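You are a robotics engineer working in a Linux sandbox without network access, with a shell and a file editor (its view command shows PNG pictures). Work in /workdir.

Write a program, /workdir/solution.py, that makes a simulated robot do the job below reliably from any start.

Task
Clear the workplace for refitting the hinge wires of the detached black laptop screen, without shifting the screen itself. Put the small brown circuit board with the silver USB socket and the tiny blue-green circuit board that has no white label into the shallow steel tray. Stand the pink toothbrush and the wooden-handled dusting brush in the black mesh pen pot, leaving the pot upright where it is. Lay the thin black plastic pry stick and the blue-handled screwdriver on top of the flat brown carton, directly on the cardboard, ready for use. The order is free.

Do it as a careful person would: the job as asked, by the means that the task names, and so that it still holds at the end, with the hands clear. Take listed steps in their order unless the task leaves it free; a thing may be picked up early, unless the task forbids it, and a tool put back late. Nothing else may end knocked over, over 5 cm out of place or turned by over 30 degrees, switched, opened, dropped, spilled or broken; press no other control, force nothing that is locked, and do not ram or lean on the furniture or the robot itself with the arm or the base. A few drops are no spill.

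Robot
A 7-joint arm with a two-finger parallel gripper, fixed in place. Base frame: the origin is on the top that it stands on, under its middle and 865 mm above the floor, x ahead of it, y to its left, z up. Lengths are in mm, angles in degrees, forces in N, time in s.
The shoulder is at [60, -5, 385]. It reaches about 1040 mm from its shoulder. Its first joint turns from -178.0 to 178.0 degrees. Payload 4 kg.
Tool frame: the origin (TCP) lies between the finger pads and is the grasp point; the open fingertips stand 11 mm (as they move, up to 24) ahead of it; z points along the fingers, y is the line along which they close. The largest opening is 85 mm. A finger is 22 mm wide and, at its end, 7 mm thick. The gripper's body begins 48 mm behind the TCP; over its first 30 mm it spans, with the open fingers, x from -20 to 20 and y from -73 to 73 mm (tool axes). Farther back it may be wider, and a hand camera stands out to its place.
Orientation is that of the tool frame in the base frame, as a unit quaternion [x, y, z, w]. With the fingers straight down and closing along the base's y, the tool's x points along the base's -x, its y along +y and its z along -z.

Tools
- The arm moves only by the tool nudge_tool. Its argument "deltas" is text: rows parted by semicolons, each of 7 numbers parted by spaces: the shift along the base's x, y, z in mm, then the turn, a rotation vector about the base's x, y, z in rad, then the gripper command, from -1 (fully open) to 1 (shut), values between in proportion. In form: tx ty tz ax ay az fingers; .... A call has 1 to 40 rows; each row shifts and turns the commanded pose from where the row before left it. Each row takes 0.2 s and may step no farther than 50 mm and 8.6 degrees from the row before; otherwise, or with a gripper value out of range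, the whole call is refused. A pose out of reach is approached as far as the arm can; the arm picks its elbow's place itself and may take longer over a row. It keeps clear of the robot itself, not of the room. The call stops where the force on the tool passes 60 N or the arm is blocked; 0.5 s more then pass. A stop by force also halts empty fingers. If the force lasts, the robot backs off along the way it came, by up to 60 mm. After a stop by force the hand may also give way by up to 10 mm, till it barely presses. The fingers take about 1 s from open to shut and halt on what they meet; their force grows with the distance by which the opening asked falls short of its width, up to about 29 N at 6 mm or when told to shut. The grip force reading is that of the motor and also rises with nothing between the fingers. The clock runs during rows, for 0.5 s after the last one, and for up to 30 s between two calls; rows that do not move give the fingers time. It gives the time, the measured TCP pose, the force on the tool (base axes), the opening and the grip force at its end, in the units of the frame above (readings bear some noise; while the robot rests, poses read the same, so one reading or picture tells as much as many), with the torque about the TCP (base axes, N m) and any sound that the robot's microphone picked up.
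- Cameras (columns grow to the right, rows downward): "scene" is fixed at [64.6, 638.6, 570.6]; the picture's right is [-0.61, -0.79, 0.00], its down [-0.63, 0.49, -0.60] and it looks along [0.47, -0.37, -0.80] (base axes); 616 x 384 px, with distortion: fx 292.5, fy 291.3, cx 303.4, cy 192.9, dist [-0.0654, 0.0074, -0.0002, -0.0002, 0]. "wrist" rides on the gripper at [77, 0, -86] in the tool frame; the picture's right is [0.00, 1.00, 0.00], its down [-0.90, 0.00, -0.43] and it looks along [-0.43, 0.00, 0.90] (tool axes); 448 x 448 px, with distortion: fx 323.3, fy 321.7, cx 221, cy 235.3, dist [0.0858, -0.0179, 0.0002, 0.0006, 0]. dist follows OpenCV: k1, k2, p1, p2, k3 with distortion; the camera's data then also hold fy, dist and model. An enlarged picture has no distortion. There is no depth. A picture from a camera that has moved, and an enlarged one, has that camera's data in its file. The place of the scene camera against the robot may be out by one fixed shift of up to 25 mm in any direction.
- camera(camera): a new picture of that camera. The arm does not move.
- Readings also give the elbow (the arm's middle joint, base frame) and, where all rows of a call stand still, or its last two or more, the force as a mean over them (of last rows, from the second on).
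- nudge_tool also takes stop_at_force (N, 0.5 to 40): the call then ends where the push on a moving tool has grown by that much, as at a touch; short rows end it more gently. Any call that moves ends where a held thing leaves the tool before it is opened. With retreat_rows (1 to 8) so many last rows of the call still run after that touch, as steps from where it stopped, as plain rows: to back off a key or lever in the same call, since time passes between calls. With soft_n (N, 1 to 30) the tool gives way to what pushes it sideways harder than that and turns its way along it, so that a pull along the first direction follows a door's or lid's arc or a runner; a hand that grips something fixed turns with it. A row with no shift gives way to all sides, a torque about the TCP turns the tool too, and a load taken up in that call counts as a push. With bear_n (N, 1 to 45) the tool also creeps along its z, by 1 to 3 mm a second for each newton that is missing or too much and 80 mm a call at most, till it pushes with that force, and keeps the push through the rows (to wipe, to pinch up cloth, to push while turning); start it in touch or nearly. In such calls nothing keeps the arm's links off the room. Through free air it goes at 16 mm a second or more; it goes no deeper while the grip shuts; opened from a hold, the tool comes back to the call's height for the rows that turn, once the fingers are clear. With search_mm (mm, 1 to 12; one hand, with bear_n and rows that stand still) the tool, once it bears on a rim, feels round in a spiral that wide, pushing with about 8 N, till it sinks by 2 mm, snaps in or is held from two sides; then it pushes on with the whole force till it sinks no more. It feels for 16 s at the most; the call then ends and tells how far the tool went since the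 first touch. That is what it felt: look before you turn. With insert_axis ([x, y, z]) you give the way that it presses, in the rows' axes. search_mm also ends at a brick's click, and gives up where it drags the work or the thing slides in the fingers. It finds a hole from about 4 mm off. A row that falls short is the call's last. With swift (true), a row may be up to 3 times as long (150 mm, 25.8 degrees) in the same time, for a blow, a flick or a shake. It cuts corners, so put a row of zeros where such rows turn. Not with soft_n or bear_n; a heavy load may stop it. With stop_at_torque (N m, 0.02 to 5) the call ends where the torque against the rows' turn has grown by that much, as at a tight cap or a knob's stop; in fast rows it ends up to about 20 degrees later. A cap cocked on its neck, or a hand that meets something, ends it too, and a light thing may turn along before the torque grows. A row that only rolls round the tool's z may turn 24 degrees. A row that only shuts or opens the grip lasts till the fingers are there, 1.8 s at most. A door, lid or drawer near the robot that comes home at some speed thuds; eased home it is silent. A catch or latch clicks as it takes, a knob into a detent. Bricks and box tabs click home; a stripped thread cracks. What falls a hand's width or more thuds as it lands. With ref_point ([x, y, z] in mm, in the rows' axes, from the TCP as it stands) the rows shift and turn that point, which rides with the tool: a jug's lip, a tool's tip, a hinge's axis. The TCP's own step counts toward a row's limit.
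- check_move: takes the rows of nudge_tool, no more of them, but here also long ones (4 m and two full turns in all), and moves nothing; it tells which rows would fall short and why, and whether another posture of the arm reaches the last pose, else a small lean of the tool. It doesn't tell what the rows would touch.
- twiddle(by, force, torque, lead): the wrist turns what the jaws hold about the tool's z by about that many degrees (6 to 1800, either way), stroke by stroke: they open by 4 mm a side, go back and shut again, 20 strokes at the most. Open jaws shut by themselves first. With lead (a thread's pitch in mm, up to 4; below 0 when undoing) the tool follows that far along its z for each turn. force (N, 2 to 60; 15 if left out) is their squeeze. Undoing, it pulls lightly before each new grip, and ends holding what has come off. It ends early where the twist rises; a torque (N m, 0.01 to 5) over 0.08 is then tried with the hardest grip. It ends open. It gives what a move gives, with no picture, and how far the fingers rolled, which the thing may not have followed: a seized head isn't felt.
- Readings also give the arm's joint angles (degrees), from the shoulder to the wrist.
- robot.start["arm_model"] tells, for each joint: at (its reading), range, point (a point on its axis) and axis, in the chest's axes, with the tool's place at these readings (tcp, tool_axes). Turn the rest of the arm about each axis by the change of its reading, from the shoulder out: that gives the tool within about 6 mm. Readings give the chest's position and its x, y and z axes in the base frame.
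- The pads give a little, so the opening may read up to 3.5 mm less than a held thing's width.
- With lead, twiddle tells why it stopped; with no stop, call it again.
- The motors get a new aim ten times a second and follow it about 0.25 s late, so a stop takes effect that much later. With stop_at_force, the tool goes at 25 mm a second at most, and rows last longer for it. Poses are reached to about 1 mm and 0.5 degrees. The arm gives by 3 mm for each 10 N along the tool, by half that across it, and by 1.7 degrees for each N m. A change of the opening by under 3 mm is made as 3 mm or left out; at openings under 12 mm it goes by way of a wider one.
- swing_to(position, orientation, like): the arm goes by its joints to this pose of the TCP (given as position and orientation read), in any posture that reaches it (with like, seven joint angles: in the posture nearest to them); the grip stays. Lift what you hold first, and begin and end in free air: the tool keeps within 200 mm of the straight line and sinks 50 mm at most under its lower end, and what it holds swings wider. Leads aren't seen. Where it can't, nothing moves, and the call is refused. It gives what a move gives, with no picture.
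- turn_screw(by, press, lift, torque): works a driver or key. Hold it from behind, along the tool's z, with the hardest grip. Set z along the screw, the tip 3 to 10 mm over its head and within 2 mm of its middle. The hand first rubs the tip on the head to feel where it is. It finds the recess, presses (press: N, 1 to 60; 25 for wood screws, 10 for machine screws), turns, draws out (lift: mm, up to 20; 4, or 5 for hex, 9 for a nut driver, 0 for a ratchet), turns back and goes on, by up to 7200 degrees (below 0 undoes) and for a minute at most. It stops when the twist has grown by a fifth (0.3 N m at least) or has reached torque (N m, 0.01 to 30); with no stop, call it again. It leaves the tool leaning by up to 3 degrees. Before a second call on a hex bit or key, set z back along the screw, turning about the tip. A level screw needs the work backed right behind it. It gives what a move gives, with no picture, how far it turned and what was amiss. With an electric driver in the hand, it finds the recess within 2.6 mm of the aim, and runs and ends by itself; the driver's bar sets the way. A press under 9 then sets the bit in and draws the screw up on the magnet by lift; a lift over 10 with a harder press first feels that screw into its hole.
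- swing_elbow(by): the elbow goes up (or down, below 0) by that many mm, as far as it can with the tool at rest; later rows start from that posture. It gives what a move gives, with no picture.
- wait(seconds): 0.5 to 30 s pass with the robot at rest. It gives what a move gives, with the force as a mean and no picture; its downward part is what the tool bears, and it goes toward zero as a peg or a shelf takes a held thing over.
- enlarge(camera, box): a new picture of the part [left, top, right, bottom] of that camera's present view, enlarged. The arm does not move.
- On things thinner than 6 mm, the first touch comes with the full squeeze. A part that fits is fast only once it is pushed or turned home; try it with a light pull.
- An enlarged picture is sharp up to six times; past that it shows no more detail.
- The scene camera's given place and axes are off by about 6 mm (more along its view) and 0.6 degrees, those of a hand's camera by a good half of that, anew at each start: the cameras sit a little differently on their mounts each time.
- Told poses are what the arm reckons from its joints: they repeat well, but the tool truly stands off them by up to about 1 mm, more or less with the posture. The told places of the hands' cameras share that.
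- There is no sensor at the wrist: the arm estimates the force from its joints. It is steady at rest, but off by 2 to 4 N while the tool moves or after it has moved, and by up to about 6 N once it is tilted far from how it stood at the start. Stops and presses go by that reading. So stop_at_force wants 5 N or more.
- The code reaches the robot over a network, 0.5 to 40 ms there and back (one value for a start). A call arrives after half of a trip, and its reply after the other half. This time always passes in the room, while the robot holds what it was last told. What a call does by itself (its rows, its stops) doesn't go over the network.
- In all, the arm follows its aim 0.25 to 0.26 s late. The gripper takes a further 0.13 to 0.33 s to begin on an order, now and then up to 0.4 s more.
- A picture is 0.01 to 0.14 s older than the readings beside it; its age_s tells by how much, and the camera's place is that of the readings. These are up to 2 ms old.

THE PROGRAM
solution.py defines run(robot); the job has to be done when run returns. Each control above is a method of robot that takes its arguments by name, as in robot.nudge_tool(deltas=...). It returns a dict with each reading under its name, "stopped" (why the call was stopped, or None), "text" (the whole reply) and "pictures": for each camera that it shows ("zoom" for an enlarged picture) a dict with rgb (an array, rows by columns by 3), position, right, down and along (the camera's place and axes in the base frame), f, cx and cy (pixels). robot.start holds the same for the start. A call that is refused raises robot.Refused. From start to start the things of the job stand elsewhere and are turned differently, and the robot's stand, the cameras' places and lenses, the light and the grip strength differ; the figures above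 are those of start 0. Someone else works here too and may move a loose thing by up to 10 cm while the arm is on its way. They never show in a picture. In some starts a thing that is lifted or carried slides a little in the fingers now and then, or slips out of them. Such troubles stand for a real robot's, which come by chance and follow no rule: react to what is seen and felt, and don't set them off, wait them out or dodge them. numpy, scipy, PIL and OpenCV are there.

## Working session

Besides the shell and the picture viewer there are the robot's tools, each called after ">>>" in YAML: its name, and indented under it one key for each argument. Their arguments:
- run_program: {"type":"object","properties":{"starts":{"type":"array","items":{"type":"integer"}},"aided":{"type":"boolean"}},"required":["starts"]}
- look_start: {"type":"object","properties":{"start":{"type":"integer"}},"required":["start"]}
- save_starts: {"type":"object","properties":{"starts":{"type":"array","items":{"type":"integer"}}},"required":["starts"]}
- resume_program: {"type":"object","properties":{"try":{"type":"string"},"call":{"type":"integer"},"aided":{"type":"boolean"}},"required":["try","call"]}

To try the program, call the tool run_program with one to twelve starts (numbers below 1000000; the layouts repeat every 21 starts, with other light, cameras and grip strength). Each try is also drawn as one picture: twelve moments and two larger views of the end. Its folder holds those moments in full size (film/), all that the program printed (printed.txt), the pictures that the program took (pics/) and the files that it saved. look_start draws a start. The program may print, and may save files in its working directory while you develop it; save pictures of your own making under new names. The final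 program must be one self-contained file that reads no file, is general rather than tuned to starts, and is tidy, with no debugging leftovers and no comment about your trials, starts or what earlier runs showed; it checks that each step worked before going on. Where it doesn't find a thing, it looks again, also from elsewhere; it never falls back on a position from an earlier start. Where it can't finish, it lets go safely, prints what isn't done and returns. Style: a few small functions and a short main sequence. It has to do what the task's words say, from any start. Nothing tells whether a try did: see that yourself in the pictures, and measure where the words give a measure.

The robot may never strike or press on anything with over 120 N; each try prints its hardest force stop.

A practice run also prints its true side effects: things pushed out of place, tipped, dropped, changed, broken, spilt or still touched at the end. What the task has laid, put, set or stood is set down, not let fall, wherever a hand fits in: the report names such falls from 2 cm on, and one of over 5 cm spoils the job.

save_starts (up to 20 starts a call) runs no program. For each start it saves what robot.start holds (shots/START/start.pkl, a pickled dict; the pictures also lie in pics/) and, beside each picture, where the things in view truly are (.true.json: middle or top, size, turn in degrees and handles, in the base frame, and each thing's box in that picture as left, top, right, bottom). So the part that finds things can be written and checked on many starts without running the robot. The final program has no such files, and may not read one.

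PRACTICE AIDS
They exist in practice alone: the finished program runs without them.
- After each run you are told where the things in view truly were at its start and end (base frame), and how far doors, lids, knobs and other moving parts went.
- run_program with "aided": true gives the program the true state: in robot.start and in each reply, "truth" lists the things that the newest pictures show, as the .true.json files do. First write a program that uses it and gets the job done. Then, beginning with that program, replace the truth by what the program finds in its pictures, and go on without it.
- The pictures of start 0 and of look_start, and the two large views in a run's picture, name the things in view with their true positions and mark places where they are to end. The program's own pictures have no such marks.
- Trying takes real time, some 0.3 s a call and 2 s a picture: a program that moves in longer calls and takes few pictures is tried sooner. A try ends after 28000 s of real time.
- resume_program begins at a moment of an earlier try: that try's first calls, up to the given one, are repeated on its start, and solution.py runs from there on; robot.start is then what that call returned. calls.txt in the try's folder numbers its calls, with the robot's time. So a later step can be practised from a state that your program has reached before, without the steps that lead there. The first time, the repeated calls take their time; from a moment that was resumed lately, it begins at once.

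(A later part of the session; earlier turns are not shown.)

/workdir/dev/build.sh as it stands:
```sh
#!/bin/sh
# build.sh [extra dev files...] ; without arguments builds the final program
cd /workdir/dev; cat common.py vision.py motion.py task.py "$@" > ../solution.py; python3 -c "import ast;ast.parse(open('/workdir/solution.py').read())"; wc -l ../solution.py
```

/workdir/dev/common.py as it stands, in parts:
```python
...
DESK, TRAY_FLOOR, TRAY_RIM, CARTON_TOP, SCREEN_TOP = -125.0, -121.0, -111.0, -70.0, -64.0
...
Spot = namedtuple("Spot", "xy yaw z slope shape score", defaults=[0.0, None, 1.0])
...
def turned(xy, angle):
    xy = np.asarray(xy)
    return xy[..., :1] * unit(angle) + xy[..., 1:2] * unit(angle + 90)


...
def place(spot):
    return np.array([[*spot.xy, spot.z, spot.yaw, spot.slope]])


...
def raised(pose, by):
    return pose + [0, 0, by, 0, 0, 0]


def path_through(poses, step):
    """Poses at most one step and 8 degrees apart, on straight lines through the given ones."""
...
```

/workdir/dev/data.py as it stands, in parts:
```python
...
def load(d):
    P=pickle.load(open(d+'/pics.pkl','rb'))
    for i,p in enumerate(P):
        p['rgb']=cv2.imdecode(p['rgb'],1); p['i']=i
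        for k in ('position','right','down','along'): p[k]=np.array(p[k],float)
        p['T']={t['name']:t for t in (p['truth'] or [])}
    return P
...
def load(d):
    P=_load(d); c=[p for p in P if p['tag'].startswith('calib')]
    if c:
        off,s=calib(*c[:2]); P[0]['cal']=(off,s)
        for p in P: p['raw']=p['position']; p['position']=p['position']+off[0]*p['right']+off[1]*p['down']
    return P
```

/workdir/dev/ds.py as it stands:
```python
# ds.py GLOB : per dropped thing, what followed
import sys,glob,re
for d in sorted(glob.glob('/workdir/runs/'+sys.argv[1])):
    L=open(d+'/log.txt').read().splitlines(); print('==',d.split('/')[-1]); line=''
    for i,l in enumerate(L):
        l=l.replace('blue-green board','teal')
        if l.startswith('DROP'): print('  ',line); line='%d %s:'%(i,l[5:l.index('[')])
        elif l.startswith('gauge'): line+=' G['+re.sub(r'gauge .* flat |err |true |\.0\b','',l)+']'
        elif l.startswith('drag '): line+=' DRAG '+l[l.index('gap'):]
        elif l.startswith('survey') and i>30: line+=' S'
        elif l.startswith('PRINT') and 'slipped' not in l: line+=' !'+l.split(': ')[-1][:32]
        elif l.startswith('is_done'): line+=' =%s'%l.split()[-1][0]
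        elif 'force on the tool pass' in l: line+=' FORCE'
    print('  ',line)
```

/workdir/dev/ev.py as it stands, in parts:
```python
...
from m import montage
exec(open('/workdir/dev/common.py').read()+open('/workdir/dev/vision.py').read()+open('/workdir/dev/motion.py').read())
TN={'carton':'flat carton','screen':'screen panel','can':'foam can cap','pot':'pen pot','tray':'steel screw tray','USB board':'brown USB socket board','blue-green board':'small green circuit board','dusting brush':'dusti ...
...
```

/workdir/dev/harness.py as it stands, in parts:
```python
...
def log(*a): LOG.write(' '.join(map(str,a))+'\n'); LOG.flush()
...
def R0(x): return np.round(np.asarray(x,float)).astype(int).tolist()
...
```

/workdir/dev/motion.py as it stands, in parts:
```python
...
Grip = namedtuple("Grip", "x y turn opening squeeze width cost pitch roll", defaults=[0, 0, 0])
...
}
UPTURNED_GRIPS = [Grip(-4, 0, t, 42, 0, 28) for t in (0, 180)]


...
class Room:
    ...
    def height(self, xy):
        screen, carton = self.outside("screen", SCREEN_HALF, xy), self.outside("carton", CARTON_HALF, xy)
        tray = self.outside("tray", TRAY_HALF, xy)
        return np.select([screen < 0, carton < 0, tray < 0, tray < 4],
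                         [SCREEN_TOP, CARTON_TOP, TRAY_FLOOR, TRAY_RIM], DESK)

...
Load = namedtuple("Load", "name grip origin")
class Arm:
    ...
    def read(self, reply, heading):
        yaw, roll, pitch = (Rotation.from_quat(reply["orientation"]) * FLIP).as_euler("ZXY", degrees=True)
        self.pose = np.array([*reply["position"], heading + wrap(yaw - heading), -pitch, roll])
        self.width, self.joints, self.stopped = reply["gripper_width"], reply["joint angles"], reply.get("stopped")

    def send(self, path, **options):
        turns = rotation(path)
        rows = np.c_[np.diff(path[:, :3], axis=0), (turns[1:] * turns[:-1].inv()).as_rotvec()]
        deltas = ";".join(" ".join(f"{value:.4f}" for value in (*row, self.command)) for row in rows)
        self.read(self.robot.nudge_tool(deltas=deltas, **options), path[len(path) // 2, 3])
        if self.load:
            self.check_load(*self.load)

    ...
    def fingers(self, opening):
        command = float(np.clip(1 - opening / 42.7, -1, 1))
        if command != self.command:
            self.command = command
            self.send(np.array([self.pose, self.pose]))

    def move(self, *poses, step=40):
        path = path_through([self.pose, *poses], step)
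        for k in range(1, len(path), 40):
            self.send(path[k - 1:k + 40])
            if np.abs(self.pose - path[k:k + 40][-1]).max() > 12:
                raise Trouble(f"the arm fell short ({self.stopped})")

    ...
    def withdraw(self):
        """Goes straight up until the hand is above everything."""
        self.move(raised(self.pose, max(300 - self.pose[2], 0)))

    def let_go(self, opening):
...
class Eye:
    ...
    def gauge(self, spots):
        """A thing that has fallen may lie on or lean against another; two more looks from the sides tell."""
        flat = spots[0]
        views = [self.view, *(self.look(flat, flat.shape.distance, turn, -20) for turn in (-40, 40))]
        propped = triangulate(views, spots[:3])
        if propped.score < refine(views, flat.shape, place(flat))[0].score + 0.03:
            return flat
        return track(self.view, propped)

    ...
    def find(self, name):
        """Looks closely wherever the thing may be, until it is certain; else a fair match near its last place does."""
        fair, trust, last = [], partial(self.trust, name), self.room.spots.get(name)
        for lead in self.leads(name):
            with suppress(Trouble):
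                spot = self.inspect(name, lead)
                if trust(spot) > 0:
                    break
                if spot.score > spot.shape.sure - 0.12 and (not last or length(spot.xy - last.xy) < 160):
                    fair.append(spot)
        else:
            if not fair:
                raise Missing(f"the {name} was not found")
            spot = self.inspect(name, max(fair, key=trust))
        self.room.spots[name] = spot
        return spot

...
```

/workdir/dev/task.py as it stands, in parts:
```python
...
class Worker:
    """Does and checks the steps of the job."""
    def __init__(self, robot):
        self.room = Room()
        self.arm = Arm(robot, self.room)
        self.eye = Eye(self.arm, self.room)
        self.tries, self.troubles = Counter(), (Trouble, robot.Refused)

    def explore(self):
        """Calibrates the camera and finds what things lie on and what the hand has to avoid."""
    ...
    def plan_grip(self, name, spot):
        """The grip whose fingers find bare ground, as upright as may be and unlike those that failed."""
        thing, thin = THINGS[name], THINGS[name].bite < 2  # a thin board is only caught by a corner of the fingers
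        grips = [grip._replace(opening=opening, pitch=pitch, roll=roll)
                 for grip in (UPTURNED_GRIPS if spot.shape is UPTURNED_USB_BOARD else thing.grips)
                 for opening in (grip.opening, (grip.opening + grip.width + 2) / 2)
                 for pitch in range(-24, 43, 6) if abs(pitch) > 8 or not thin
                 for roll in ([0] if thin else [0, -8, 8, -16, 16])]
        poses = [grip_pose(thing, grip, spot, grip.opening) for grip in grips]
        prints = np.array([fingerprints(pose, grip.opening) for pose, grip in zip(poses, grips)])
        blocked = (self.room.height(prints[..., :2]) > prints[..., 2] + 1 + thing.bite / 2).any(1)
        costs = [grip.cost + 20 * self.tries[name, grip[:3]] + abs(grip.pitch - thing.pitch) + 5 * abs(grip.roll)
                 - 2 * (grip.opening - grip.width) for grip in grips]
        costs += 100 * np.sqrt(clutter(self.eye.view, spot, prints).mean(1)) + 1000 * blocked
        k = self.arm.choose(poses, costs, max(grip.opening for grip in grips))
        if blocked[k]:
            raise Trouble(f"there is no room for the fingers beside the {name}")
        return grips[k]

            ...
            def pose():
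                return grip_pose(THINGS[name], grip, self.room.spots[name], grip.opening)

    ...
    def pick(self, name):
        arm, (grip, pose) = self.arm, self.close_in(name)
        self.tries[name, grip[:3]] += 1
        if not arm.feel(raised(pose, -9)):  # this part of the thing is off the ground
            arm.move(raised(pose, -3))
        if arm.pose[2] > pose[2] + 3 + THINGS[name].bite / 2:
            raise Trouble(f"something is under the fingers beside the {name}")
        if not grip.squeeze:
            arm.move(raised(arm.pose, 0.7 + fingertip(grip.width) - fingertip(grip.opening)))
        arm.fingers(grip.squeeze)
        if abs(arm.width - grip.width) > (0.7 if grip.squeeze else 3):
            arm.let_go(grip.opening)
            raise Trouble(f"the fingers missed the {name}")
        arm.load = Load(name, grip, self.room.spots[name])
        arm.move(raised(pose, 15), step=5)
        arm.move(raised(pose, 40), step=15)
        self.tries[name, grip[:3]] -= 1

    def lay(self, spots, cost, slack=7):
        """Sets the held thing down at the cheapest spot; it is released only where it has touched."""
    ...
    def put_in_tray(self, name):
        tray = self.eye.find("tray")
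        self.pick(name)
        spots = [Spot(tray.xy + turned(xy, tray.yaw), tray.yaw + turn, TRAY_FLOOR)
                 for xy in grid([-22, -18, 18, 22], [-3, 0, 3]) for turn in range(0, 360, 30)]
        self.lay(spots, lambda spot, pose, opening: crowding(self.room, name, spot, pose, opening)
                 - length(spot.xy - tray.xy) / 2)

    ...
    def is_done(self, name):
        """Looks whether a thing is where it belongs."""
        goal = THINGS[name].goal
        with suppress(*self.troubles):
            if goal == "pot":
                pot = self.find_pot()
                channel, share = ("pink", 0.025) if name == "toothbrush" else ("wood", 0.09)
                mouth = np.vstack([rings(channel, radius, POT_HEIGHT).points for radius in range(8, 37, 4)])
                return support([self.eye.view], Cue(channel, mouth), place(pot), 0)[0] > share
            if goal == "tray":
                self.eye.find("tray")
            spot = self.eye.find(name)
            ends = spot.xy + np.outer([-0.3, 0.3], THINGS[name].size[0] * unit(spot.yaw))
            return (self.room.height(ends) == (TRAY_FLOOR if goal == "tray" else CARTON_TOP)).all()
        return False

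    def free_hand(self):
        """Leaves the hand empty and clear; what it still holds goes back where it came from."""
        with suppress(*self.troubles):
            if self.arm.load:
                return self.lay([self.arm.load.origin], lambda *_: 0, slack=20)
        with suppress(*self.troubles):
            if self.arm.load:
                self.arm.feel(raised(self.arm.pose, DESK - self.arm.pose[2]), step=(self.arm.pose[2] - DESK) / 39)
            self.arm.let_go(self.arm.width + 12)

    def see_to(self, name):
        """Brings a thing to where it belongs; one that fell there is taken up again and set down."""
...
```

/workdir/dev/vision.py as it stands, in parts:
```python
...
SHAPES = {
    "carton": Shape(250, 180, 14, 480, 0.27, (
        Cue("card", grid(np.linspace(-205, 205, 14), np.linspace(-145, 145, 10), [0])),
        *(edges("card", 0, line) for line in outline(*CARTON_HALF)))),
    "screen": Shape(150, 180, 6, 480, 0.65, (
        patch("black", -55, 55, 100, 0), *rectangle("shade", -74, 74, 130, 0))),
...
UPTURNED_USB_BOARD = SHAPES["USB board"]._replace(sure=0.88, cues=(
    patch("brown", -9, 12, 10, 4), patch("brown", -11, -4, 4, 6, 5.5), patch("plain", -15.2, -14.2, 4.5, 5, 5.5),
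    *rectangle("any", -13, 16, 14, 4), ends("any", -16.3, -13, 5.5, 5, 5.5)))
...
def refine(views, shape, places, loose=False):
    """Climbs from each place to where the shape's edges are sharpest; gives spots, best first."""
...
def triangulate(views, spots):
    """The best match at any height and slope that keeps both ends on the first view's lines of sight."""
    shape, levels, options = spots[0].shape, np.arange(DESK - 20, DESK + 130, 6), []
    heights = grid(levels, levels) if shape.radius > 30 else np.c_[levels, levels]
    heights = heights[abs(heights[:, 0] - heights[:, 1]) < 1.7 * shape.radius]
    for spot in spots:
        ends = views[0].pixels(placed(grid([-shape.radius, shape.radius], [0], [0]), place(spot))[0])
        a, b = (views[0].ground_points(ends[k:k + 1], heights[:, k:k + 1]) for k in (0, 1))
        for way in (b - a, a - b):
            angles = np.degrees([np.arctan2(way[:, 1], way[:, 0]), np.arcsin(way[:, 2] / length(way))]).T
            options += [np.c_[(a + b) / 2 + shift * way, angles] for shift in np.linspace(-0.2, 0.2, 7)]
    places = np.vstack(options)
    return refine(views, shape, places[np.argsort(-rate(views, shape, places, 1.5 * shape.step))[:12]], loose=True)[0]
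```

>>> run_program:
  starts: [82,83,65]
  aided: true

```text
start 82: the program ran to its end; ended at 1838 s after 1184 calls; force stops 0; side effects: usb board tipped; straight tweezers was pushed out of place; usb board was dropped, not set down; straight tweezers was dropped, not set down; pry stick was dropped, not set down; plastic pry stick was let fall 8 cm into its place; picture: runs/026_start82/film.png
truly, at the start (base frame, mm): brown USB socket board middle [612.0, -300.0, -61.0], turned 8.0 degrees; screw tray top [494.0, 313.0, -121.0], turned 89.0 degrees; small green circuit board middle [508.0, 88.0, -69.0], turned -176.0 degrees; steel screw tray middle [494.0, 313.0, -118.0], turned 89.0 degrees; pink toothbrush middle [497.0, -40.0, -63.0], turned 44.0 degrees; pen pot middle [749.0, 377.0, -75.0], turned -45.0 degrees; dusting brush middle [487.0, -117.0, -64.0], turned 37.0 degrees; plastic pry stick middle [710.0, 174.0, -123.0], turned 46.0 degrees; flat carton middle [571.0, -78.0, -98.0], turned -45.0 degrees; small cross screwdriver middle [658.0, 164.0, -119.0], turned 47.0 degrees; foam can cap middle [377.0, 13.0, 157.0], turned 39.0 degrees; foam cleaner can middle [377.0, 13.0, 40.0], turned 39.0 degrees; steel bracket middle [436.0, 73.0, -69.0], turned 20.0 degrees; rubber bumper middle [463.0, 0.0, -69.0], turned -58.0 degrees; curved tweezers middle [593.0, -32.0, -69.0], turned -75.0 degrees
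truly, at the end (base frame, mm): brown USB socket board middle [487.0, 178.0, -122.0], turned 85.0 degrees; screw tray top [494.0, 313.0, -121.0], turned 89.0 degrees; small green circuit board middle [493.0, 293.0, -120.0], turned 180.0 degrees; steel screw tray middle [494.0, 313.0, -118.0], turned 89.0 degrees; pink toothbrush middle [778.0, 369.0, -35.0], turned 33.0 degrees; pen pot middle [751.0, 378.0, -75.0], turned -45.0 degrees; dusting brush middle [770.0, 389.0, -36.0], turned 29.0 degrees; plastic pry stick middle [640.0, 79.0, -122.0], turned -45.0 degrees; flat carton middle [571.0, -78.0, -98.0], turned -45.0 degrees; small cross screwdriver middle [603.0, 44.0, -65.0], turned -46.0 degrees; steel bracket middle [436.0, 73.0, -69.0], turned 20.0 degrees; foam cleaner can middle [377.0, 13.0, 40.0], turned 39.0 degrees; rubber bumper middle [463.0, 0.0, -69.0], turned -58.0 degrees; foam can cap middle [377.0, 13.0, 157.0], turned 39.0 degrees; small star screwdriver middle [663.0, 225.0, -119.0], turned 48.0 degrees; curved tweezers middle [593.0, -32.0, -69.0], turned -75.0 degrees
truly, parts that move: curved tweezers leg turns from 0 (shut) to 3 (open) degrees: -0 at the start, -0 to -0 on the way, -0 at the end; far hinge arm turns from 0 (shut) to 120 (open) degrees: 0 at the start, 0 to 0 on the way, 0 at the end; near hinge inner screw turns from 0 (shut) to 720 (open) degrees: 0 at the start, 0 to 0 on the way, 0 at the end; near hinge outer screw turns from 0 (shut) to 720 (open) degrees: 0 at the start, 0 to 0 on the way, 0 at the end; near hinge arm turns from 0 (shut) to 120 (open) degrees: 0 at the start, 0 to 0 on the way, 0 at the end; straight tweezers leg turns from 0 (shut) to 3 (open) degrees: -0 at the start, -0 to -0 on the way,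 -0 at the end; far hinge outer screw turns from 0 (shut) to 720 (open) degrees: 0 at the start, 0 to 0 on the way, 0 at the end; far hinge inner screw turns from 0 (shut) to 720 (open) degrees: 0 at the start, 0 to 0 on the way, 0 at the end
[94] USB board: the USB board slipped out
[127] USB board: the fingers missed the USB board
[177] USB board: no pose is within reach and clear
[237] USB board: no pose is within reach and clear
[292] blue-green board: the blue-green board slipped out
[315] blue-green board: the arm fell short (None)
[420] dusting brush: the dusting brush slipped out
[500] toothbrush: the toothbrush slipped out
[610] pry stick: the fingers missed the pry stick
[676] pry stick: the pry stick slipped out
[713] pry stick: the fingers missed the pry stick
[1324] pry stick: the fingers missed the pry stick
[1506] screwdriver: the screwdriver slipped out
[1549] screwdriver: the screwdriver slipped out
[1836] dev time out
[1838] Not done: the USB board is not in its place, the pry stick is not in its place

start 83: the program ran to its end; ended at 607 s after 419 calls; force stops 0; side effects: usb board tipped; picture: runs/026_start83/film.png
truly, at the start (base frame, mm): brown USB socket board middle [646.0, -177.0, -61.0], turned -137.0 degrees; screw tray top [500.0, 285.0, -121.0], turned -109.0 degrees; small green circuit board middle [475.0, 47.0, -69.0], turned 75.0 degrees; steel screw tray middle [500.0, 285.0, -118.0], turned -109.0 degrees; pink toothbrush middle [403.0, -95.0, -63.0], turned -135.0 degrees; pen pot middle [714.0, 342.0, -75.0], turned -45.0 degrees; dusting brush middle [451.0, -152.0, -64.0], turned 37.0 degrees; plastic pry stick middle [674.0, 139.0, -123.0], turned 46.0 degrees; flat carton middle [535.0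, -113.0, -98.0], turned -45.0 degrees; small cross screwdriver middle [649.0, 160.0, -119.0], turned 49.0 degrees; foam can cap middle [341.0, -22.0, 157.0], turned 39.0 degrees; screen panel middle [606.0, -245.0, -66.0], turned -45.0 degrees; detached screen housing middle [606.0, -246.0, -66.0], turned -45.0 degrees; short curled black aerial wire middle [629.0, -361.0, -62.0]; near hinge arm middle [585.0, -403.0, -61.0], turned to 0.0 degrees (shut 0.0, open 120.0); foam cleaner can middle [341.0, -22.0, 40.0], turned 39.0 degrees
truly, at the end (base frame, mm): brown USB socket board middle [505.0, 303.0, -118.0], turned -109.0 degrees; screw tray top [500.0, 285.0, -121.0], turned -109.0 degrees; small green circuit board middle [495.0, 265.0, -119.0], turned -18.0 degrees; steel screw tray middle [500.0, 285.0, -118.0], turned -109.0 degrees; pink toothbrush middle [718.0, 367.0, -39.0], turned 28.0 degrees; pen pot middle [714.0, 342.0, -75.0], turned -45.0 degrees; dusting brush middle [735.0, 349.0, -36.0], turned 26.0 degrees; plastic pry stick middle [576.0, 2.0, -68.0], turned -45.0 degrees; flat carton middle [535.0, -113.0, -98.0], turned -45.0 degrees; small cross screwdriver middle [500.0, -42.0, -65.0], turned -75.0 degrees; foam can cap middle [341.0, -22.0, 157.0], turned 39.0 degrees; wireless card middle [587.0, 346.0, -124.0], turned -39.0 degrees; spare memory module middle [629.0, 318.0, -124.0], turned -45.0 degrees; foam cleaner can middle [341.0, -22.0, 40.0], turned 39.0 degrees
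truly, parts that move: near hinge arm turns from 0 (shut) to 120 (open) degrees: 0 at the start, 0 to 0 on the way, 0 at the end; curved tweezers leg turns from 0 (shut) to 3 (open) degrees: -0 at the start, -0 to -0 on the way, -0 at the end; straight tweezers leg turns from 0 (shut) to 3 (open) degrees: -0 at the start, -0 to -0 on the way, -0 at the end; far hinge arm turns from 0 (shut) to 120 (open) degrees: 0 at the start, 0 to 0 on the way, 0 at the end; far hinge inner screw turns from 0 (shut) to 720 (open) degrees: 0 at the start, 0 to 0 on the way, 0 at the end; far hinge outer screw turns from 0 (shut) to 720 (open) degrees: 0 at the start, 0 to 0 on the way, 0 at the end
[97] USB board: the USB board slipped out
[182] blue-green board: the blue-green board slipped out
[263] dusting brush: the dusting brush slipped out
[301] dusting brush: the dusting brush slipped out
[429] pry stick: the pry stick slipped out
[506] screwdriver: the screwdriver slipped out
[607] All done.

start 65: the program ran to its end; ended at 1140 s after 784 calls; force stops 0; side effects: star driver tipped; star driver was pushed out of place; star driver was dropped, not set down; picture: runs/026_start65/film.png
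truly, at the start (base frame, mm): brown USB socket board middle [802.0, -173.0, -61.0], turned -32.0 degrees; screw tray top [708.0, 302.0, -121.0], turned -178.0 degrees; small green circuit board middle [695.0, 126.0, -69.0], turned -174.0 degrees; steel screw tray middle [708.0, 302.0, -118.0], turned -178.0 degrees; pink toothbrush middle [603.0, -5.0, -63.0], turned 44.0 degrees; pen pot middle [855.0, 413.0, -75.0], turned -45.0 degrees; dusting brush middle [593.0, -81.0, -64.0], turned 37.0 degrees; plastic pry stick middle [798.0, 191.0, -123.0], turned -126.0 degrees; flat carton middle [677.0, -42.0, -98.0], turned -45.0 degrees; small cross screwdriver middle [638.0, 380.0, -119.0], turned 58.0 degrees; foam can cap middle [483.0, 49.0, 157.0], turned 39.0 degrees; foam cleaner can middle [483.0, 49.0, 40.0], turned 39.0 degrees; rubber bumper middle [569.0, 35.0, -69.0], turned -58.0 degrees; curved tweezers leg middle [698.0, 4.0, -66.0], turned to -0.0 degrees (shut 0.0, open 3.0); screen panel middle [747.0, -174.0, -66.0], turned -45.0 degrees; detached screen housing middle [748.0, -175.0, -66.0], turned -45.0 degrees
truly, at the end (base frame, mm): brown USB socket board middle [730.0, 304.0, -118.0], turned 2.0 degrees; screw tray top [709.0, 302.0, -121.0], turned -178.0 degrees; small green circuit board middle [686.0, 303.0, -120.0], turned 1.0 degrees; steel screw tray middle [709.0, 302.0, -118.0], turned -178.0 degrees; pink toothbrush middle [737.0, 220.0, -90.0], turned 31.0 degrees; pen pot middle [856.0, 412.0, -75.0], turned -45.0 degrees; dusting brush middle [875.0, 424.0, -36.0], turned 23.0 degrees; plastic pry stick middle [718.0, 70.0, -68.0], turned 135.0 degrees; flat carton middle [677.0, -42.0, -98.0], turned -45.0 degrees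; small cross screwdriver middle [616.0, 3.0, -65.0], turned -75.0 degrees; foam can cap middle [483.0, 49.0, 157.0], turned 39.0 degrees; small star screwdriver middle [872.0, 399.0, -62.0], turned 21.0 degrees; spare memory module middle [771.0, 389.0, -124.0], turned -45.0 degrees; spare solid state drive middle [813.0, 360.0, -124.0], turned -42.0 degrees; wireless card middle [728.0, 417.0, -124.0], turned -39.0 degrees; foam cleaner can middle [483.0, 49.0, 40.0], turned 39.0 degrees
truly, parts that move: curved tweezers leg turns from 0 (shut) to 3 (open) degrees: -0 at the start, -0 to -0 on the way, -0 at the end; straight tweezers leg turns from 0 (shut) to 3 (open) degrees: -0 at the start, -0 to -0 on the way, -0 at the end; far hinge arm turns from 0 (shut) to 120 (open) degrees: 0 at the start, 0 to 0 on the way, 0 at the end; far hinge inner screw turns from 0 (shut) to 720 (open) degrees: 0 at the start, 0 to 0 on the way, 0 at the end; far hinge outer screw turns from 0 (shut) to 720 (open) degrees: 0 at the start, 0 to 0 on the way, 0 at the end; near hinge arm turns from 0 (shut) to 120 (open) degrees: 0 at the start, 0 to 0 on the way, 0 at the end
[141] USB board: the USB board slipped out
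[224] blue-green board: the blue-green board slipped out
[401] toothbrush: the toothbrush slipped out
[446] toothbrush: the toothbrush did not reach the bottom of the pot
[501] toothbrush: the toothbrush did not reach the bottom of the pot
[558] toothbrush: the toothbrush did not reach the bottom of the pot
[613] pry stick: the pry stick slipped out
[694] screwdriver: the screwdriver slipped out
[836] toothbrush: the toothbrush did not reach the bottom of the pot
[890] toothbrush: the toothbrush did not reach the bottom of the pot
[943] toothbrush: the toothbrush did not reach the bottom of the pot
[1068] toothbrush: the toothbrush did not reach the bottom of the pot
[1138] the arm fell short (None)
[1140] Not done: the toothbrush is not in its place
```

```bash
cd /workdir && python3 dev/ds.py '026_start*' | sed -E 's/ -> / >/g; s/slope 0 //g' | cut -c1-600
```

```text
== 026_start65
    S
   95 USB board : G[0.88 >0.88 z -125 [ 0.7 -0.3] -0.6 z -122 tilt 0] G[0.89 >0.89 z -121 [-1.2 -0.1] 0.5 z -118 tilt 0] =T
   182 teal : G[0.94 >0.94 z -125 [-0.1 -0.4] 0.3 z -124 tilt 175] G[0.94 >0.94 z -125 [ 0.1 -0.8] 0.3 z -124 tilt 175] G[0.94 >0.94 z -125 [-0.4 -0.8] -0.3 z -124 tilt 175] G[0.94 >0.94 z -121 [-0.5  0.4] -0.2 z -120 tilt 175] =T =T
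   348 toothbrush : =F G[0.65 >0.77 z -96 slope -24 [-3.2  0.2] -0.5 z -88 tilt 22] !the toothbrush did not reach the =F G[0.79 >0.79 z -96 slope -24 [-3.3  0.2] -0.1 z -88 tilt 22] !the toothbrush did not reach the =F G[0.79 >0.79 z -96 slope -24 [-3.6  0.4] 0 z -88 tilt 22] !the toothbrush did not reach the =F
   541 pry stick : G[0.92 >0.92 z -125 [0.1 0.5] 0.6 z -122 tilt 176] G[0.95 >0.95 z -70 [0.8 0.1] -0.1 z -68 tilt 176] =T
   617 screwdriver : G[0.91 >0.91 z -70 [-1.5 -0.1] -0 z -65 tilt 0] G[0.91 >0.91 z -70 [-1.   0.4] -0.2 z -65 tilt 0] =T G[0.88 >0.88 z -70 [-1.2  0.4] -0.2 z -65 tilt 0] =T G[0.95 >0.95 z -70 [ 0.4 -0.3] -0.1 z -68 tilt 176] =T =F =T G[0.94 >0.94 z -121 [-0.3  0.2] -0.2 z -120 tilt 175] =T G[0.89 >0.89 z -121 [-1.2  0.6] 0.5 z -118 tilt 0] =T G[0.67 >0.84 z -95 slope -24 [-4.4 -0.2] -0.4 z -88 tilt 22] !the toothbrush did not reach the =F G[0.85 >0.85 z -95 slope -24 [-3.2  0. ] 0.1 z -88 tilt 22] !the toothbrush did not reach the =F G[0.85 >0.85 z -95 slope -24 [-3.1  0.2] 0.1 z -88 tilt 22
== 026_start82
   
   66 USB board : G[0.99 >0.99U z -122 [ 1.3 -0.9] -1.8 z -122 tilt 163] !the fingers missed the USB board G[0.99 >0.99U z -122 [1.4 0.2] 0.3 z -122 tilt 163] DRAG gap 25 shift [-22, 39] moved [0, -1] G[0.99 >0.99U z -122 [1.3 0.2] 0.2 z -122 tilt 163] !no pose is within reach and clea G[0.99 >0.99U z -122 [1.5 0.2] 0.2 z -122 tilt 163] =F G[1.00 >1.00U z -122 [1.8 0.1] 0.2 z -122 tilt 163] DRAG gap 25 shift [-22, 39] moved [0, -2] G[0.99 >0.99U z -122 [1.2 0.4] 0.2 z -122 tilt 163] !no pose is within reach and clea G[0.99 >0.99U z -125 [1.5 0.2] 0.5 z -122 tilt 163] =F
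   250 teal : G[0.94 >0.94 z -125 [-0.7 -1.2] 1.6 z -124 tilt 175] !the arm fell short (None) G[0.93 >0.93 z -125 [-0.1 -1.1] 0.4 z -124 tilt 175] DRAG gap 61 shift [-39, 22] moved [-39, 21] G[0.90 >0.90 z -125 [-0.8 -1.3] 0.4 z -124 tilt 175] G[0.94 >0.94 z -121 [-0.3 -1.5] 0 z -120 tilt 175] =T
   376 dusting brush : =F G[0.70 >0.91 z -93 slope -22 [1.  1.3] 0.5 z -87 tilt 20] =T
   458 toothbrush : =F S G[0.76 >0.75 z -121 slope -2 [ 0.3 -2.1] -0.8 z -116 tilt 84] =T !the fingers missed the pry stick G[0.94 >0.94 z -125 [1.8 0.5] 0.1 z -123 tilt 0] DRAG gap 123 shift [32, 32] moved [22, 11] G[0.94 >0.94 z -125 [0.5 0.4] -0.4 z -123 tilt 0]
   602 pry stick : G[0.66 >0.79 z -76 slope -55 [123.  17.] 176 z -122 tilt 176] !the fingers missed the pry stick G[0.65 >0.76 z -19 slope 19 [159.2  21.9] -179.6 z -122 tilt 176] S G[0.64 >0.71 z -50 slope 10 [167.2  21.6] -0.8 z -122 tilt 176] G[0.64 >0.70 z -22 slope 34 [ 81.4 217.9] -87.3 z -122 tilt 176] G[0.63 >0.63 z -125 [188.8  23.3] 177.6 z -122 tilt 176] G[0.60 >0.72 z -59 slope 26 [ 78.3 206.6] -91.5 z -122 tilt 176] S G[0.61 >0.61 z -125 [190.   19.7] -178.4 z -122 tilt 176] G[0.62 >0.68 z -28 slope 28 [ 81.6 214.4] -87.2 z -122 tilt 176] G[0.64 >0.64 z -125 [152.2  23.4] 2.3 z -
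   1185 screwdriver : G[0.94 >0.94 z -125 [ 0.5 -0.4] -0.2 z -120 tilt 90] G[0.93 >0.93 z -70 [-0.6  1. ] 0.8 z -65 tilt 90] =T G[0.93 >0.93 z -70 [-0.5  1.1] 0.6 z -65 tilt 90] =T G[0.62 >0.78 z -22 slope -20 [166.7  29.9] 2 z -122 tilt 176] S G[0.64 >0.72 z -52 slope 5 [168.5  30.4] 1.6 z -122 tilt 176] G[0.59 >0.55 z -107 slope 7 [161.5  35.3] 6.3 z -122 tilt 176] G[0.66 >0.70 z -94 slope 36 [ 69.3 247.6] -89.9 z -122 tilt 176] G[0.63 >0.63 z -125 [188.   32.5] -179.9 z -122 tilt 176] S G[0.60 >0.60 z -125 [187.4  33.4] 179.9 z -122 tilt 176] G[0.65 >0.65 z -125 [ 70.1 229.3] -89.8 z -122 t
== 026_start83
   
   68 USB board : G[0.95 >0.88U z -121 [-2.9 -1. ] 0.9 z -122 tilt 163] G[0.97 >0.97U z -121 [0.7 0.7] 0 z -118 tilt 163] =T
   157 teal : G[0.90 >0.90 z -125 [-0.2 -0.8] 0.3 z -123 tilt 0] G[0.94 >0.94 z -121 [ 0.7 -0.4] 0.7 z -119 tilt 0] =T =F G[0.79 >0.79 z -70 [1.1 4.9] -3.6 z -64 tilt 1]
   281 dusting brush : =F G[0.54 >0.84 z -87 slope -20 [-0.2  0.8] 0.2 z -81 tilt 19] =T =T
   400 pry stick : G[0.92 >0.92 z -125 [ 0.9 -0.5] 0 z -123 tilt 0] G[0.95 >0.95 z -70 [1.8 0.3] 0 z -68 tilt 0] =T
   475 screwdriver : G[0.88 >0.88 z -125 [-0.3 -1.1] -0.3 z -120 tilt 90] G[0.93 >0.93 z -70 [-0.2  0.7] 0.2 z -65 tilt 90] =T G[0.92 >0.92 z -70 [-0.5  0.7] 0.2 z -65 tilt 90] =T G[0.95 >0.95 z -70 [1.9 0. ] 0 z -68 tilt 0] =T =T =T G[0.94 >0.94 z -121 [ 0.8 -0.2] 0.7 z -119 tilt 0] =T G[0.98 >0.98U z -121 [0.8 0.8] 0.2 z -118 tilt 163] =T !PRINT All done.
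```

```bash
cd /workdir; grep -B7 "fell short" runs/026_start82/log.txt | head -8 | cut -c1-130; grep -B7 "fell short" runs/026_start65/log.txt | head -8| cut -c1-130; grep -m1 -B8 "^drag USB" runs/026_start82/log.txt | cut -c1-150; grep -m1 -B8 "fingers missed the USB" runs/026_start82/log.txt | cut -c1-190; grep -m1 "plan_grip USB board (-4" runs/026_start82/log.txt; sed -n '602,$p' runs/026_start82/log.txt | grep -E "^tri|^search  pry stick n1 |MOVED straight" | head -14 | cut -c1-170;  grep -h "^tri" runs/026_start65/log.txt runs/026_start83/log.txt runs/025*/log.txt | awk '$2-$4>.03 && $2>.7' | cut -d' ' -f2-8 | sort -u | tr '\n' ';' | cut -c1-900
```

```text
tri 0.93 vs 0.93 z -125 slope 0 pic56
gauge  blue-green board flat 0.94 -> 0.94 z -125 slope 0 err [-0.7 -1.2] 1.6 true z -124.0 tilt 175
find blue-green board 0.94 err [-0.7 -1.2] 1.6
plan_grip blue-green board (0.0, 0.0, 90.0, 40.0, 27.0, 29.0, 0.0, 12.0, 0.0)
    312.0 [467, 210, -31, 68, 5, 0] w 39.7 0.0 q [6, 67, -28, 105, -108, -22, 161]  
    313.3 [467, 210, -31, 68, 5, 0] w 39.7 0.0 q [11, 64, -20, 106, -120, -16, 170]  
    315.2 [466, 213, -15, 86, 8, 0] w 39.7 0.1 q [-14, 83, -60, 105, -89, -51, 176]  
! pick blue-green board Trouble('the arm fell short (None)')
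    1130.5 [729, 305, -26, -15, 6, 0] w 84.5 0.0 q [30, 88, 24, 24, -22, 65, -36]  
    1133.5 [729, 305, -27, 65, 6, 0] w 84.5 0.1 q [24, 88, 8, 24, -13, 64, 46]  
tri 0.86 vs 0.85 z -122 slope 0 pic230
gauge  USB board flat 0.88 -> 0.88 z -121 slope 0 err [-1.2  0.4] -0.0 true z -118.0 tilt 0
find USB board 0.88 err [-1.2  0.4] -0.0
is_done USB board True
    1137.5 [727, 304, 275, 65, 6, -1] w 84.5 0.0 q [23, 73, 14, 2, -17, 100, 41]  
PRINT the arm fell short (None)
gauge  USB board flat 0.99 -> 0.99U z -122 slope 0 err [1.4 0.2] 0.3 true z -122.0 tilt 163
find USB board 0.99 err [1.4 0.2] 0.3
    148.6 [487, 180, -31, 63, 6, 0] w 0.0 31.6 q [16, 62, -6, 105, 8, 9, 36]  
    152.5 [484, 183, -22, -45, 10, 0] w 0.0 32.1 q [46, 64, 25, 106, -50, 17, -32]  
    158.6 [484, 183, -95, -45, 10, 0] w 0.0 32.2 q [43, 73, 19, 101, -52, 10, -31] stopped in row 27: the force on the tool cha 
feel True 6.2 above end
    162.1 [464, 218, -99, -45, 11, 0] w 0.0 32.1 q [50, 74, 21, 100, -54, 12, -36]  
    163.7 [462, 221, -32, -45, 10, 0] w 0.0 31.9 q [53, 66, 26, 105, -51, 18, -38]  
drag USB board gap 25 shift [-22, 39] moved [0, -1]
still_there USB board True err [ 1.1 -0.4] 2.1
    119.5 [472, 186, -78, -90, 42, 16] w 41.6 0.1 q [36, 86, -22, 76, -113, -71, -13]  
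    121.8 [472, 185, -95, -91, 42, 16] w 41.6 0.4 q [36, 88, -21, 74, -113, -70, -13] stopped in row 8: the force on the tool chan 
feel True 5.4 above end
    122.5 [473, 185, -92, -91, 42, 16] w 41.6 0.1 q [36, 88, -21, 75, -113, -70, -14]  
    123.8 [473, 185, -93, -91, 42, 16] w 0.0 30.7 q [36, 88, -21, 75, -113, -70, -14]   MOVED brown USB socket board [478.0, 179.0, -122.0]->[489.0, 178.0, -122.0] yaw 87.0->87.0 tilt 163
    125.4 [473, 185, -93, -91, 42, 16] w 42.1 0.1 q [36, 88, -21, 75, -113, -70, -14]  
    126.9 [460, 229, -26, -91, 42, 16] w 42.1 0.1 q [39, 81, -25, 75, -118, -77, -12]  
! pick USB board Trouble('the fingers missed the USB board')
plan_grip USB board (-4.0, 0.0, 180.0, 42.0, 0.0, 28.0, 0.0, 42.0, 16.0)
search  pry stick n1 pic128 0.66@[642, 80] 0.66@[642, 80]
tri 0.68 vs 0.55 z -76 slope -55 pic130
search  pry stick n1 pic133 0.65@[641, 81] 0.62@[798, -37]
tri 0.71 vs 0.58 z -15 slope 19 pic135
search  pry stick n1 pic147 0.64@[881, -19] 0.61@[773, -12]
tri 0.61 vs 0.38 z -50 slope 10 pic149
search  pry stick n1 pic150 0.63@[762, 95] 0.56@[857, 197]
tri 0.72 vs 0.63 z -22 slope 34 pic152
search  pry stick n1 pic153 0.63@[796, -31] 0.58@[800, -34]
tri 0.58 vs 0.58 z -130 slope -8 pic155
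search  pry stick n1 pic156 0.60@[770, -5] 0.57@[642, 82]
tri 0.68 vs 0.56 z -59 slope 26 pic158
search  pry stick n1 pic170 0.61@[794, -34] 0.61@[883, -17]
tri 0.58 vs 0.58 z -86 slope -45 pic172
0.71 vs 0.51 z -25 slope 15;0.71 vs 0.60 z -116 slope 0;0.71 vs 0.61 z -116 slope -6;0.71 vs 0.62 z -117 slope 0;0.71 vs 0.62 z -118 slope 0;0.71 vs 0.62 z -119 slope 0;0.71 vs 0.62 z -121 slope -8;0.71 vs 0.62 z -124 slope 0;0.71 vs 0.63 z -116 slope 0;0.71 vs 0.63 z -124 slope 1;0.71 vs 0.63 z -76 slope 48;0.71 vs 0.67 z -126 slope 5;0.72 vs 0.41 z -130 slope 1;0.72 vs 0.45 z -130 slope 2;0.72 vs 0.49 z -131 slope 3;0.72 vs 0.50 z -66 slope 11;0.72 vs 0.52 z -48 slope 25;0.72 vs 0.59 z -121 slope -7;0.72 vs 0.60 z -120 slope 0;0.72 vs 0.61 z -121 slope -10;0.72 vs 0.61 z -25 slope 41;0.72 vs 0.62 z -124 slope 2;0.72 vs 0.64 z -129 slope -3;0.72 vs 0.65 z -70 slope 0;0.72 vs 0.66 z -129 slope -3;0.72 vs 0.67 z -126 slope 0;0.72 vs 0.69 z -129 slope -3;0.73 vs 0.51 z -21 slope 16;0.73 vs 0.53 z -132 slope 2;0.73 vs 0.59 z -126 slope -0;0.73 vs 0.65 z -127 slope 3;0.73 vs 0.67 z -126 slop
```

```bash
cd /workdir && sed -n '348,440p' runs/026_start65/log.txt | grep -A26 -m1 "plan_grip" | sed -E 's/q \[[^]]*\]//' | cut -c1-200; sed -n '348,440p' runs/026_start65/log.txt | grep -o "pic[0-9]*" | tr '\n' ' '
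```

```text
plan_grip toothbrush (36.0, 0.0, 0.0, 30.0, 0.0, 12.5, 0.0, 30.0, 0.0)
    421.9 [748, 233, 44, 58, 6, 0] w 30.5 0.0   
    423.6 [761, 228, -44, 34, 6, 0] w 30.5 0.0   
track 0.79 moved [-0.9 -0.7] 0.0 pic86
still_there toothbrush True err [-4.1 -0.5] -0.5
    424.4 [760, 226, -66, 34, 6, 0] w 30.5 0.0   
track 0.64 moved [-0.4  0.8] 0.0 pic87
still_there toothbrush True err [-4.5  0.2] -0.5
    425.2 [756, 226, -72, 34, 6, 0] w 30.5 0.0   
    427.1 [759, 228, -90, 33, 6, 0] w 30.5 0.1   
feel False 1.1 above end
    427.9 [758, 226, -86, 34, 6, 0] w 30.5 0.0   
    428.6 [758, 227, -83, 34, 6, 0] w 30.5 0.1   
    429.9 [758, 227, -84, 34, 6, 0] w 14.0 26.0   
    431.2 [758, 228, -66, 34, 6, 0] w 14.0 25.5    rel [-26, 0, 2] yaw 0 tilt 22
    432.1 [759, 226, -41, 33, 6, 0] w 14.0 25.6    rel [-26, -1, 1] yaw 1 tilt 22
pick toothbrush 
    435.8 [846, 409, 105, 28, 35, 0] w 14.0 25.7    rel [-27, 0, 1] yaw 0 tilt 10
    439.9 [847, 409, 107, 28, 110, 0] w 14.0 25.8    rel [-26, 1, 2] yaw 1 tilt 83
    443.3 [847, 400, 53, 28, 110, 0] w 14.0 26.1    rel [-27, 1, 2] yaw 1 tilt 83
feel False 49.9 above end
    444.5 [847, 398, 50, 28, 110, 0] w 14.0 25.8    rel [-27, 0, 2] yaw 1 tilt 82
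feel False 61.1 above end
    446.0 [846, 409, 106, 28, 110, 0] w 14.0 25.5    rel [-26, 0, 2] yaw 0 tilt 83
PRINT toothbrush: the toothbrush did not reach the bottom of the pot
    449.3 [846, 409, 106, 28, 35, 0] w 14.0 25.4    rel [-26, 0, 2] yaw -0 tilt 10
    452.4 [758, 227, -60, 33, 6, 0] w 14.0 25.8    rel [-27, 0, 2] yaw 1 tilt 22
pic80 pic82 pic83 pic83 pic85 pic85 pic86 pic87 pic pic89 pic91 pic92 pic92 pic94 pic95 pic96 pic 
```

```bash
cd /workdir && python3 - <<'E'
p='/workdir/dev/vision.py'; s=open(p).read()
s=s.replace('''    heights = heights[abs(heights[:, 0] - heights[:, 1]) < 1.7 * shape.radius]
''','''    heights = heights[(np.ptp(heights, 1) < 1.5 * shape.radius) & (heights.min(1) < spots[0].z + 25)]
''')
open(p,'w').write(s)
p='/workdir/dev/motion.py'; s=open(p).read()
s=s.replace('''        if propped.score < refine(views, flat.shape, place(flat))[0].score + 0.03:
''','''        if propped.score < max(refine(views, flat.shape, place(flat))[0].score + 0.03, flat.shape.sure - 0.03):
''')
s=s.replace("spot.score > spot.shape.sure - 0.12 and","spot.score > spot.shape.sure - 0.15 and")
s=s.replace('''        """Goes straight up until the hand is above everything."""
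        self.move(raised(self.pose, max(300 - self.pose[2], 0)))
''','''        """Goes straight up, as far as the arm reaches, until the hand is above everything."""
        self.send(path_through([self.pose, raised(self.pose, max(300 - self.pose[2], 0))], 40))
''')
s=s.replace('''UPTURNED_GRIPS = [Grip(-4, 0, t, 42, 0, 28) for t in (0, 180)]
''','''UPTURNED_GRIP = Grip(-4, 0, 180, 42, 0, 28)  # for a USB board that has fallen on its face
''')
open(p,'w').write(s)
p='/workdir/dev/task.py'; s=open(p).read()
s=s.replace('''        grips = [grip._replace(opening=opening, pitch=pitch, roll=roll)
                 for grip in (UPTURNED_GRIPS if spot.shape is UPTURNED_USB_BOARD else thing.grips)
''','''        if spot.shape is UPTURNED_USB_BOARD:  # the hand starts leaning back, so that it can turn the board over
            thing = thing._replace(pitch=-40, grips=[UPTURNED_GRIP])
        grips = [grip._replace(opening=opening, pitch=pitch, roll=roll) for grip in thing.grips
''')
s=s.replace("self.tries, self.troubles = Counter(), (Trouble, robot.Refused)","self.tries, self.homes, self.troubles = Counter(), {}, (Trouble, robot.Refused)")
s=s.replace('''        arm.load = Load(name, grip, self.room.spots[name])
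''','''        arm.load = Load(name, grip, self.room.spots[name])
        self.homes.setdefault(name, self.room.spots[name])
''')
s=s.replace('''        spots = [Spot(tray.xy + turned(xy, tray.yaw), tray.yaw + turn, TRAY_FLOOR)
''','''        z, slope = (16, -88) if self.arm.load.origin.shape is UPTURNED_USB_BOARD else (0, 0)  # it then tips onto its back
        spots = [Spot(tray.xy + turned(xy, tray.yaw), tray.yaw + turn, TRAY_FLOOR + z, slope)
''')
s=s.replace('''            return (self.room.height(ends) == (TRAY_FLOOR if goal == "tray" else CARTON_TOP)).all()
''','''            level = TRAY_FLOOR if goal == "tray" else CARTON_TOP
            return (self.room.height(ends) == level).all() and spot.shape is SHAPES[name]
''')
s=s.replace("what it still holds goes back where it came from","what it still holds goes back where it first lay").replace("self.lay([self.arm.load.origin], lambda *_: 0, slack=20)","self.lay([self.homes[self.arm.load.name]], lambda *_: 0, slack=20)")
open(p,'w').write(s)
E
cat > dev/only.py <<'E'

# resumed right after a drop: see to that thing alone
def _run(robot):
    w=Worker(robot); name=ONLY; xy=w.arm.pose[:2].copy(); w.arm.fingers(85); w.room.pot_filled=name in('toothbrush','pry stick','screwdriver'); w.explore()
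    w.room.last_held[name]=xy; w.room.spots[name]=Spot(xy,0,w.room.height(xy),0,SHAPES[name]); w.eye.letdowns[name].append(xy); log('DROP',name,R0(xy))
    w.homes[name]=Spot(w.room.spots['carton'].xy+turned([-60,100],w.room.spots['carton'].yaw),45,CARTON_TOP,0,SHAPES[name])
    w.see_to(name); w.arm.withdraw()
E
echo "ONLY='USB board'" > dev/cfg.py; dev/build.sh harness.py only.py cfg.py; for r in 026_start83 025_start81 025_start80 026_start82; do echo $r $(grep -n " wait" runs/$r/calls.txt | cut -c1-28 | tr '\n' '|'); done; head -3 runs/026_start83/calls.txt | cut -c1-150
```

```text
1101 ../solution.py
026_start83 60:60 96.1 s wait|119:119 181.2 s wait|206:206 299.6 s wait|292:292 427.6 s wait|346:346 504.4 s wait|
025_start81 58:58 96.9 s wait|190:190 280.9 s wait|466:466 672.7 s wait|553:553 785.4 s wait|705:705 994.2 s wait|1171:1171 1722.5 s wait|
025_start80 60:60 93.4 s wait|216:216 311.5 s wait|277:277 401.7 s wait|350:350 494.9 s wait|3140:3140 4514.1 s wait|
026_start82 58:58 93.1 s wait|177:177 290.4 s wait|264:264 418.9 s wait|324:324 498.6 s wait|443:443 674.4 s wait|993:993 1547.9 s wait|
1 1.4 s nudge_tool
2 2.2 s nudge_tool
3 3.3 s swing_elbow
```

>>> resume_program:
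  try: "026_start83"
  call: 61
  aided: true

```text
start 83: the program ran to its end; ended at 427 s after 205 calls; force stops 0; side effects: none; picture: runs/027_start83/film.png
truly, at the start (base frame, mm): brown USB socket board middle [646.0, -177.0, -61.0], turned -137.0 degrees; screw tray top [500.0, 285.0, -121.0], turned -109.0 degrees; small green circuit board middle [475.0, 47.0, -69.0], turned 75.0 degrees; steel screw tray middle [500.0, 285.0, -118.0], turned -109.0 degrees; pink toothbrush middle [403.0, -95.0, -63.0], turned -135.0 degrees; pen pot middle [714.0, 342.0, -75.0], turned -45.0 degrees; dusting brush middle [451.0, -152.0, -64.0], turned 37.0 degrees; plastic pry stick middle [674.0, 139.0, -123.0], turned 46.0 degrees; flat carton middle [535.0, -113.0, -98.0], turned -45.0 degrees; small cross screwdriver middle [649.0, 160.0, -119.0], turned 49.0 degrees; foam can cap middle [341.0, -22.0, 157.0], turned 39.0 degrees; screen panel middle [606.0, -245.0, -66.0], turned -45.0 degrees; detached screen housing middle [606.0, -246.0, -66.0], turned -45.0 degrees; short curled black aerial wire middle [629.0, -361.0, -62.0]; near hinge arm middle [585.0, -403.0, -61.0], turned to 0.0 degrees (shut 0.0, open 120.0); foam cleaner can middle [341.0, -22.0, 40.0], turned 39.0 degrees
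truly, at the end (base frame, mm): brown USB socket board middle [493.0, 289.0, -118.0], turned 43.0 degrees; screw tray top [500.0, 285.0, -121.0], turned -109.0 degrees; small green circuit board middle [475.0, 47.0, -69.0], turned 75.0 degrees; steel screw tray middle [500.0, 285.0, -118.0], turned -109.0 degrees; pink toothbrush middle [403.0, -95.0, -63.0], turned -135.0 degrees; pen pot middle [714.0, 342.0, -75.0], turned -45.0 degrees; dusting brush middle [451.0, -152.0, -64.0], turned 37.0 degrees; plastic pry stick middle [674.0, 139.0, -123.0], turned 46.0 degrees; flat carton middle [535.0, -113.0, -98.0], turned -45.0 degrees; small cross screwdriver middle [649.0, 160.0, -119.0], turned 49.0 degrees; foam can cap middle [341.0, -22.0, 157.0], turned 39.0 degrees; foam cleaner can middle [341.0, -22.0, 40.0], turned 39.0 degrees; wireless card middle [587.0, 346.0, -124.0], turned -39.0 degrees; spare memory module middle [629.0, 318.0, -124.0], turned -45.0 degrees
truly, parts that move: near hinge arm turns from 0 (shut) to 120 (open) degrees: 0 at the start, 0 to 0 on the way, 0 at the end; curved tweezers leg turns from 0 (shut) to 3 (open) degrees: -0 at the start, -0 to -0 on the way, -0 at the end; straight tweezers leg turns from 0 (shut) to 3 (open) degrees: -0 at the start, -0 to -0 on the way, -0 at the end; far hinge arm turns from 0 (shut) to 120 (open) degrees: 0 at the start, 0 to 0 on the way, 0 at the end; near hinge inner screw turns from 0 (shut) to 720 (open) degrees: 0 at the start, 0 to 0 on the way, 0 at the end
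[193] USB board: no pose is within reach and clear
```

>>> resume_program:
  try: "025_start81"
  call: 59
  aided: true

```text
start 81: the program ran to its end; ended at 1147 s after 545 calls; force stops 0; side effects: usb board tipped; usb board was dropped, not set down; picture: runs/028_start81/film.png
truly, at the start (base frame, mm): brown USB socket board middle [773.0, -158.0, -61.0], turned 149.0 degrees; screw tray top [546.0, 363.0, -121.0], turned 72.0 degrees; small green circuit board middle [569.0, 93.0, -69.0], turned 72.0 degrees; steel screw tray middle [546.0, 363.0, -118.0], turned 72.0 degrees; pink toothbrush middle [532.0, -5.0, -63.0], turned 44.0 degrees; pen pot middle [785.0, 413.0, -75.0], turned -45.0 degrees; dusting brush middle [522.0, -81.0, -64.0], turned 37.0 degrees; plastic pry stick middle [745.0, 210.0, -123.0], turned 46.0 degrees; flat carton middle [606.0, -42.0, -98.0], turned -45.0 degrees; small cross screwdriver middle [720.0, 231.0, -119.0], turned 49.0 degrees; foam can cap middle [412.0, 49.0, 157.0], turned 39.0 degrees; foam cleaner can middle [412.0, 49.0, 40.0], turned 39.0 degrees; steel bracket middle [471.0, 108.0, -69.0], turned 20.0 degrees; rubber bumper middle [499.0, 36.0, -69.0], turned -58.0 degrees; curved tweezers middle [628.0, 4.0, -69.0], turned -75.0 degrees; curved tweezers leg middle [627.0, 5.0, -66.0], turned to -0.0 degrees (shut 0.0, open 3.0)
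truly, at the end (base frame, mm): brown USB socket board middle [624.0, 194.0, -122.0], turned 55.0 degrees; screw tray top [546.0, 363.0, -121.0], turned 72.0 degrees; small green circuit board middle [569.0, 93.0, -69.0], turned 72.0 degrees; steel screw tray middle [546.0, 363.0, -118.0], turned 72.0 degrees; pink toothbrush middle [532.0, -5.0, -63.0], turned 44.0 degrees; pen pot middle [785.0, 413.0, -75.0], turned -45.0 degrees; dusting brush middle [522.0, -81.0, -64.0], turned 37.0 degrees; plastic pry stick middle [745.0, 210.0, -123.0], turned 46.0 degrees; flat carton middle [606.0, -42.0, -98.0], turned -45.0 degrees; small cross screwdriver middle [720.0, 231.0, -119.0], turned 49.0 degrees; foam can cap middle [412.0, 49.0, 157.0], turned 39.0 degrees; foam cleaner can middle [412.0, 49.0, 40.0], turned 39.0 degrees; steel bracket middle [471.0, 108.0, -69.0], turned 20.0 degrees; curved tweezers middle [628.0, 4.0, -69.0], turned -75.0 degrees; curved tweezers leg middle [627.0, 5.0, -66.0], turned to -0.0 degrees (shut 0.0, open 3.0); rubber bumper middle [499.0, 36.0, -69.0], turned -58.0 degrees
truly, parts that move: curved tweezers leg turns from 0 (shut) to 3 (open) degrees: -0 at the start, -0 to -0 on the way, -0 at the end; straight tweezers leg turns from 0 (shut) to 3 (open) degrees: -0 at the start, -0 to -0 on the way, -0 at the end; near hinge arm turns from 0 (shut) to 120 (open) degrees: 0 at the start, 0 to 0 on the way, 0 at the end; far hinge arm turns from 0 (shut) to 120 (open) degrees: 0 at the start, 0 to 0 on the way, 0 at the end
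[269] USB board: the USB board did not stay where it was seen
[493] USB board: the USB board did not stay where it was seen
[717] USB board: the USB board did not stay where it was seen
[951] USB board: the USB board did not stay where it was seen
```

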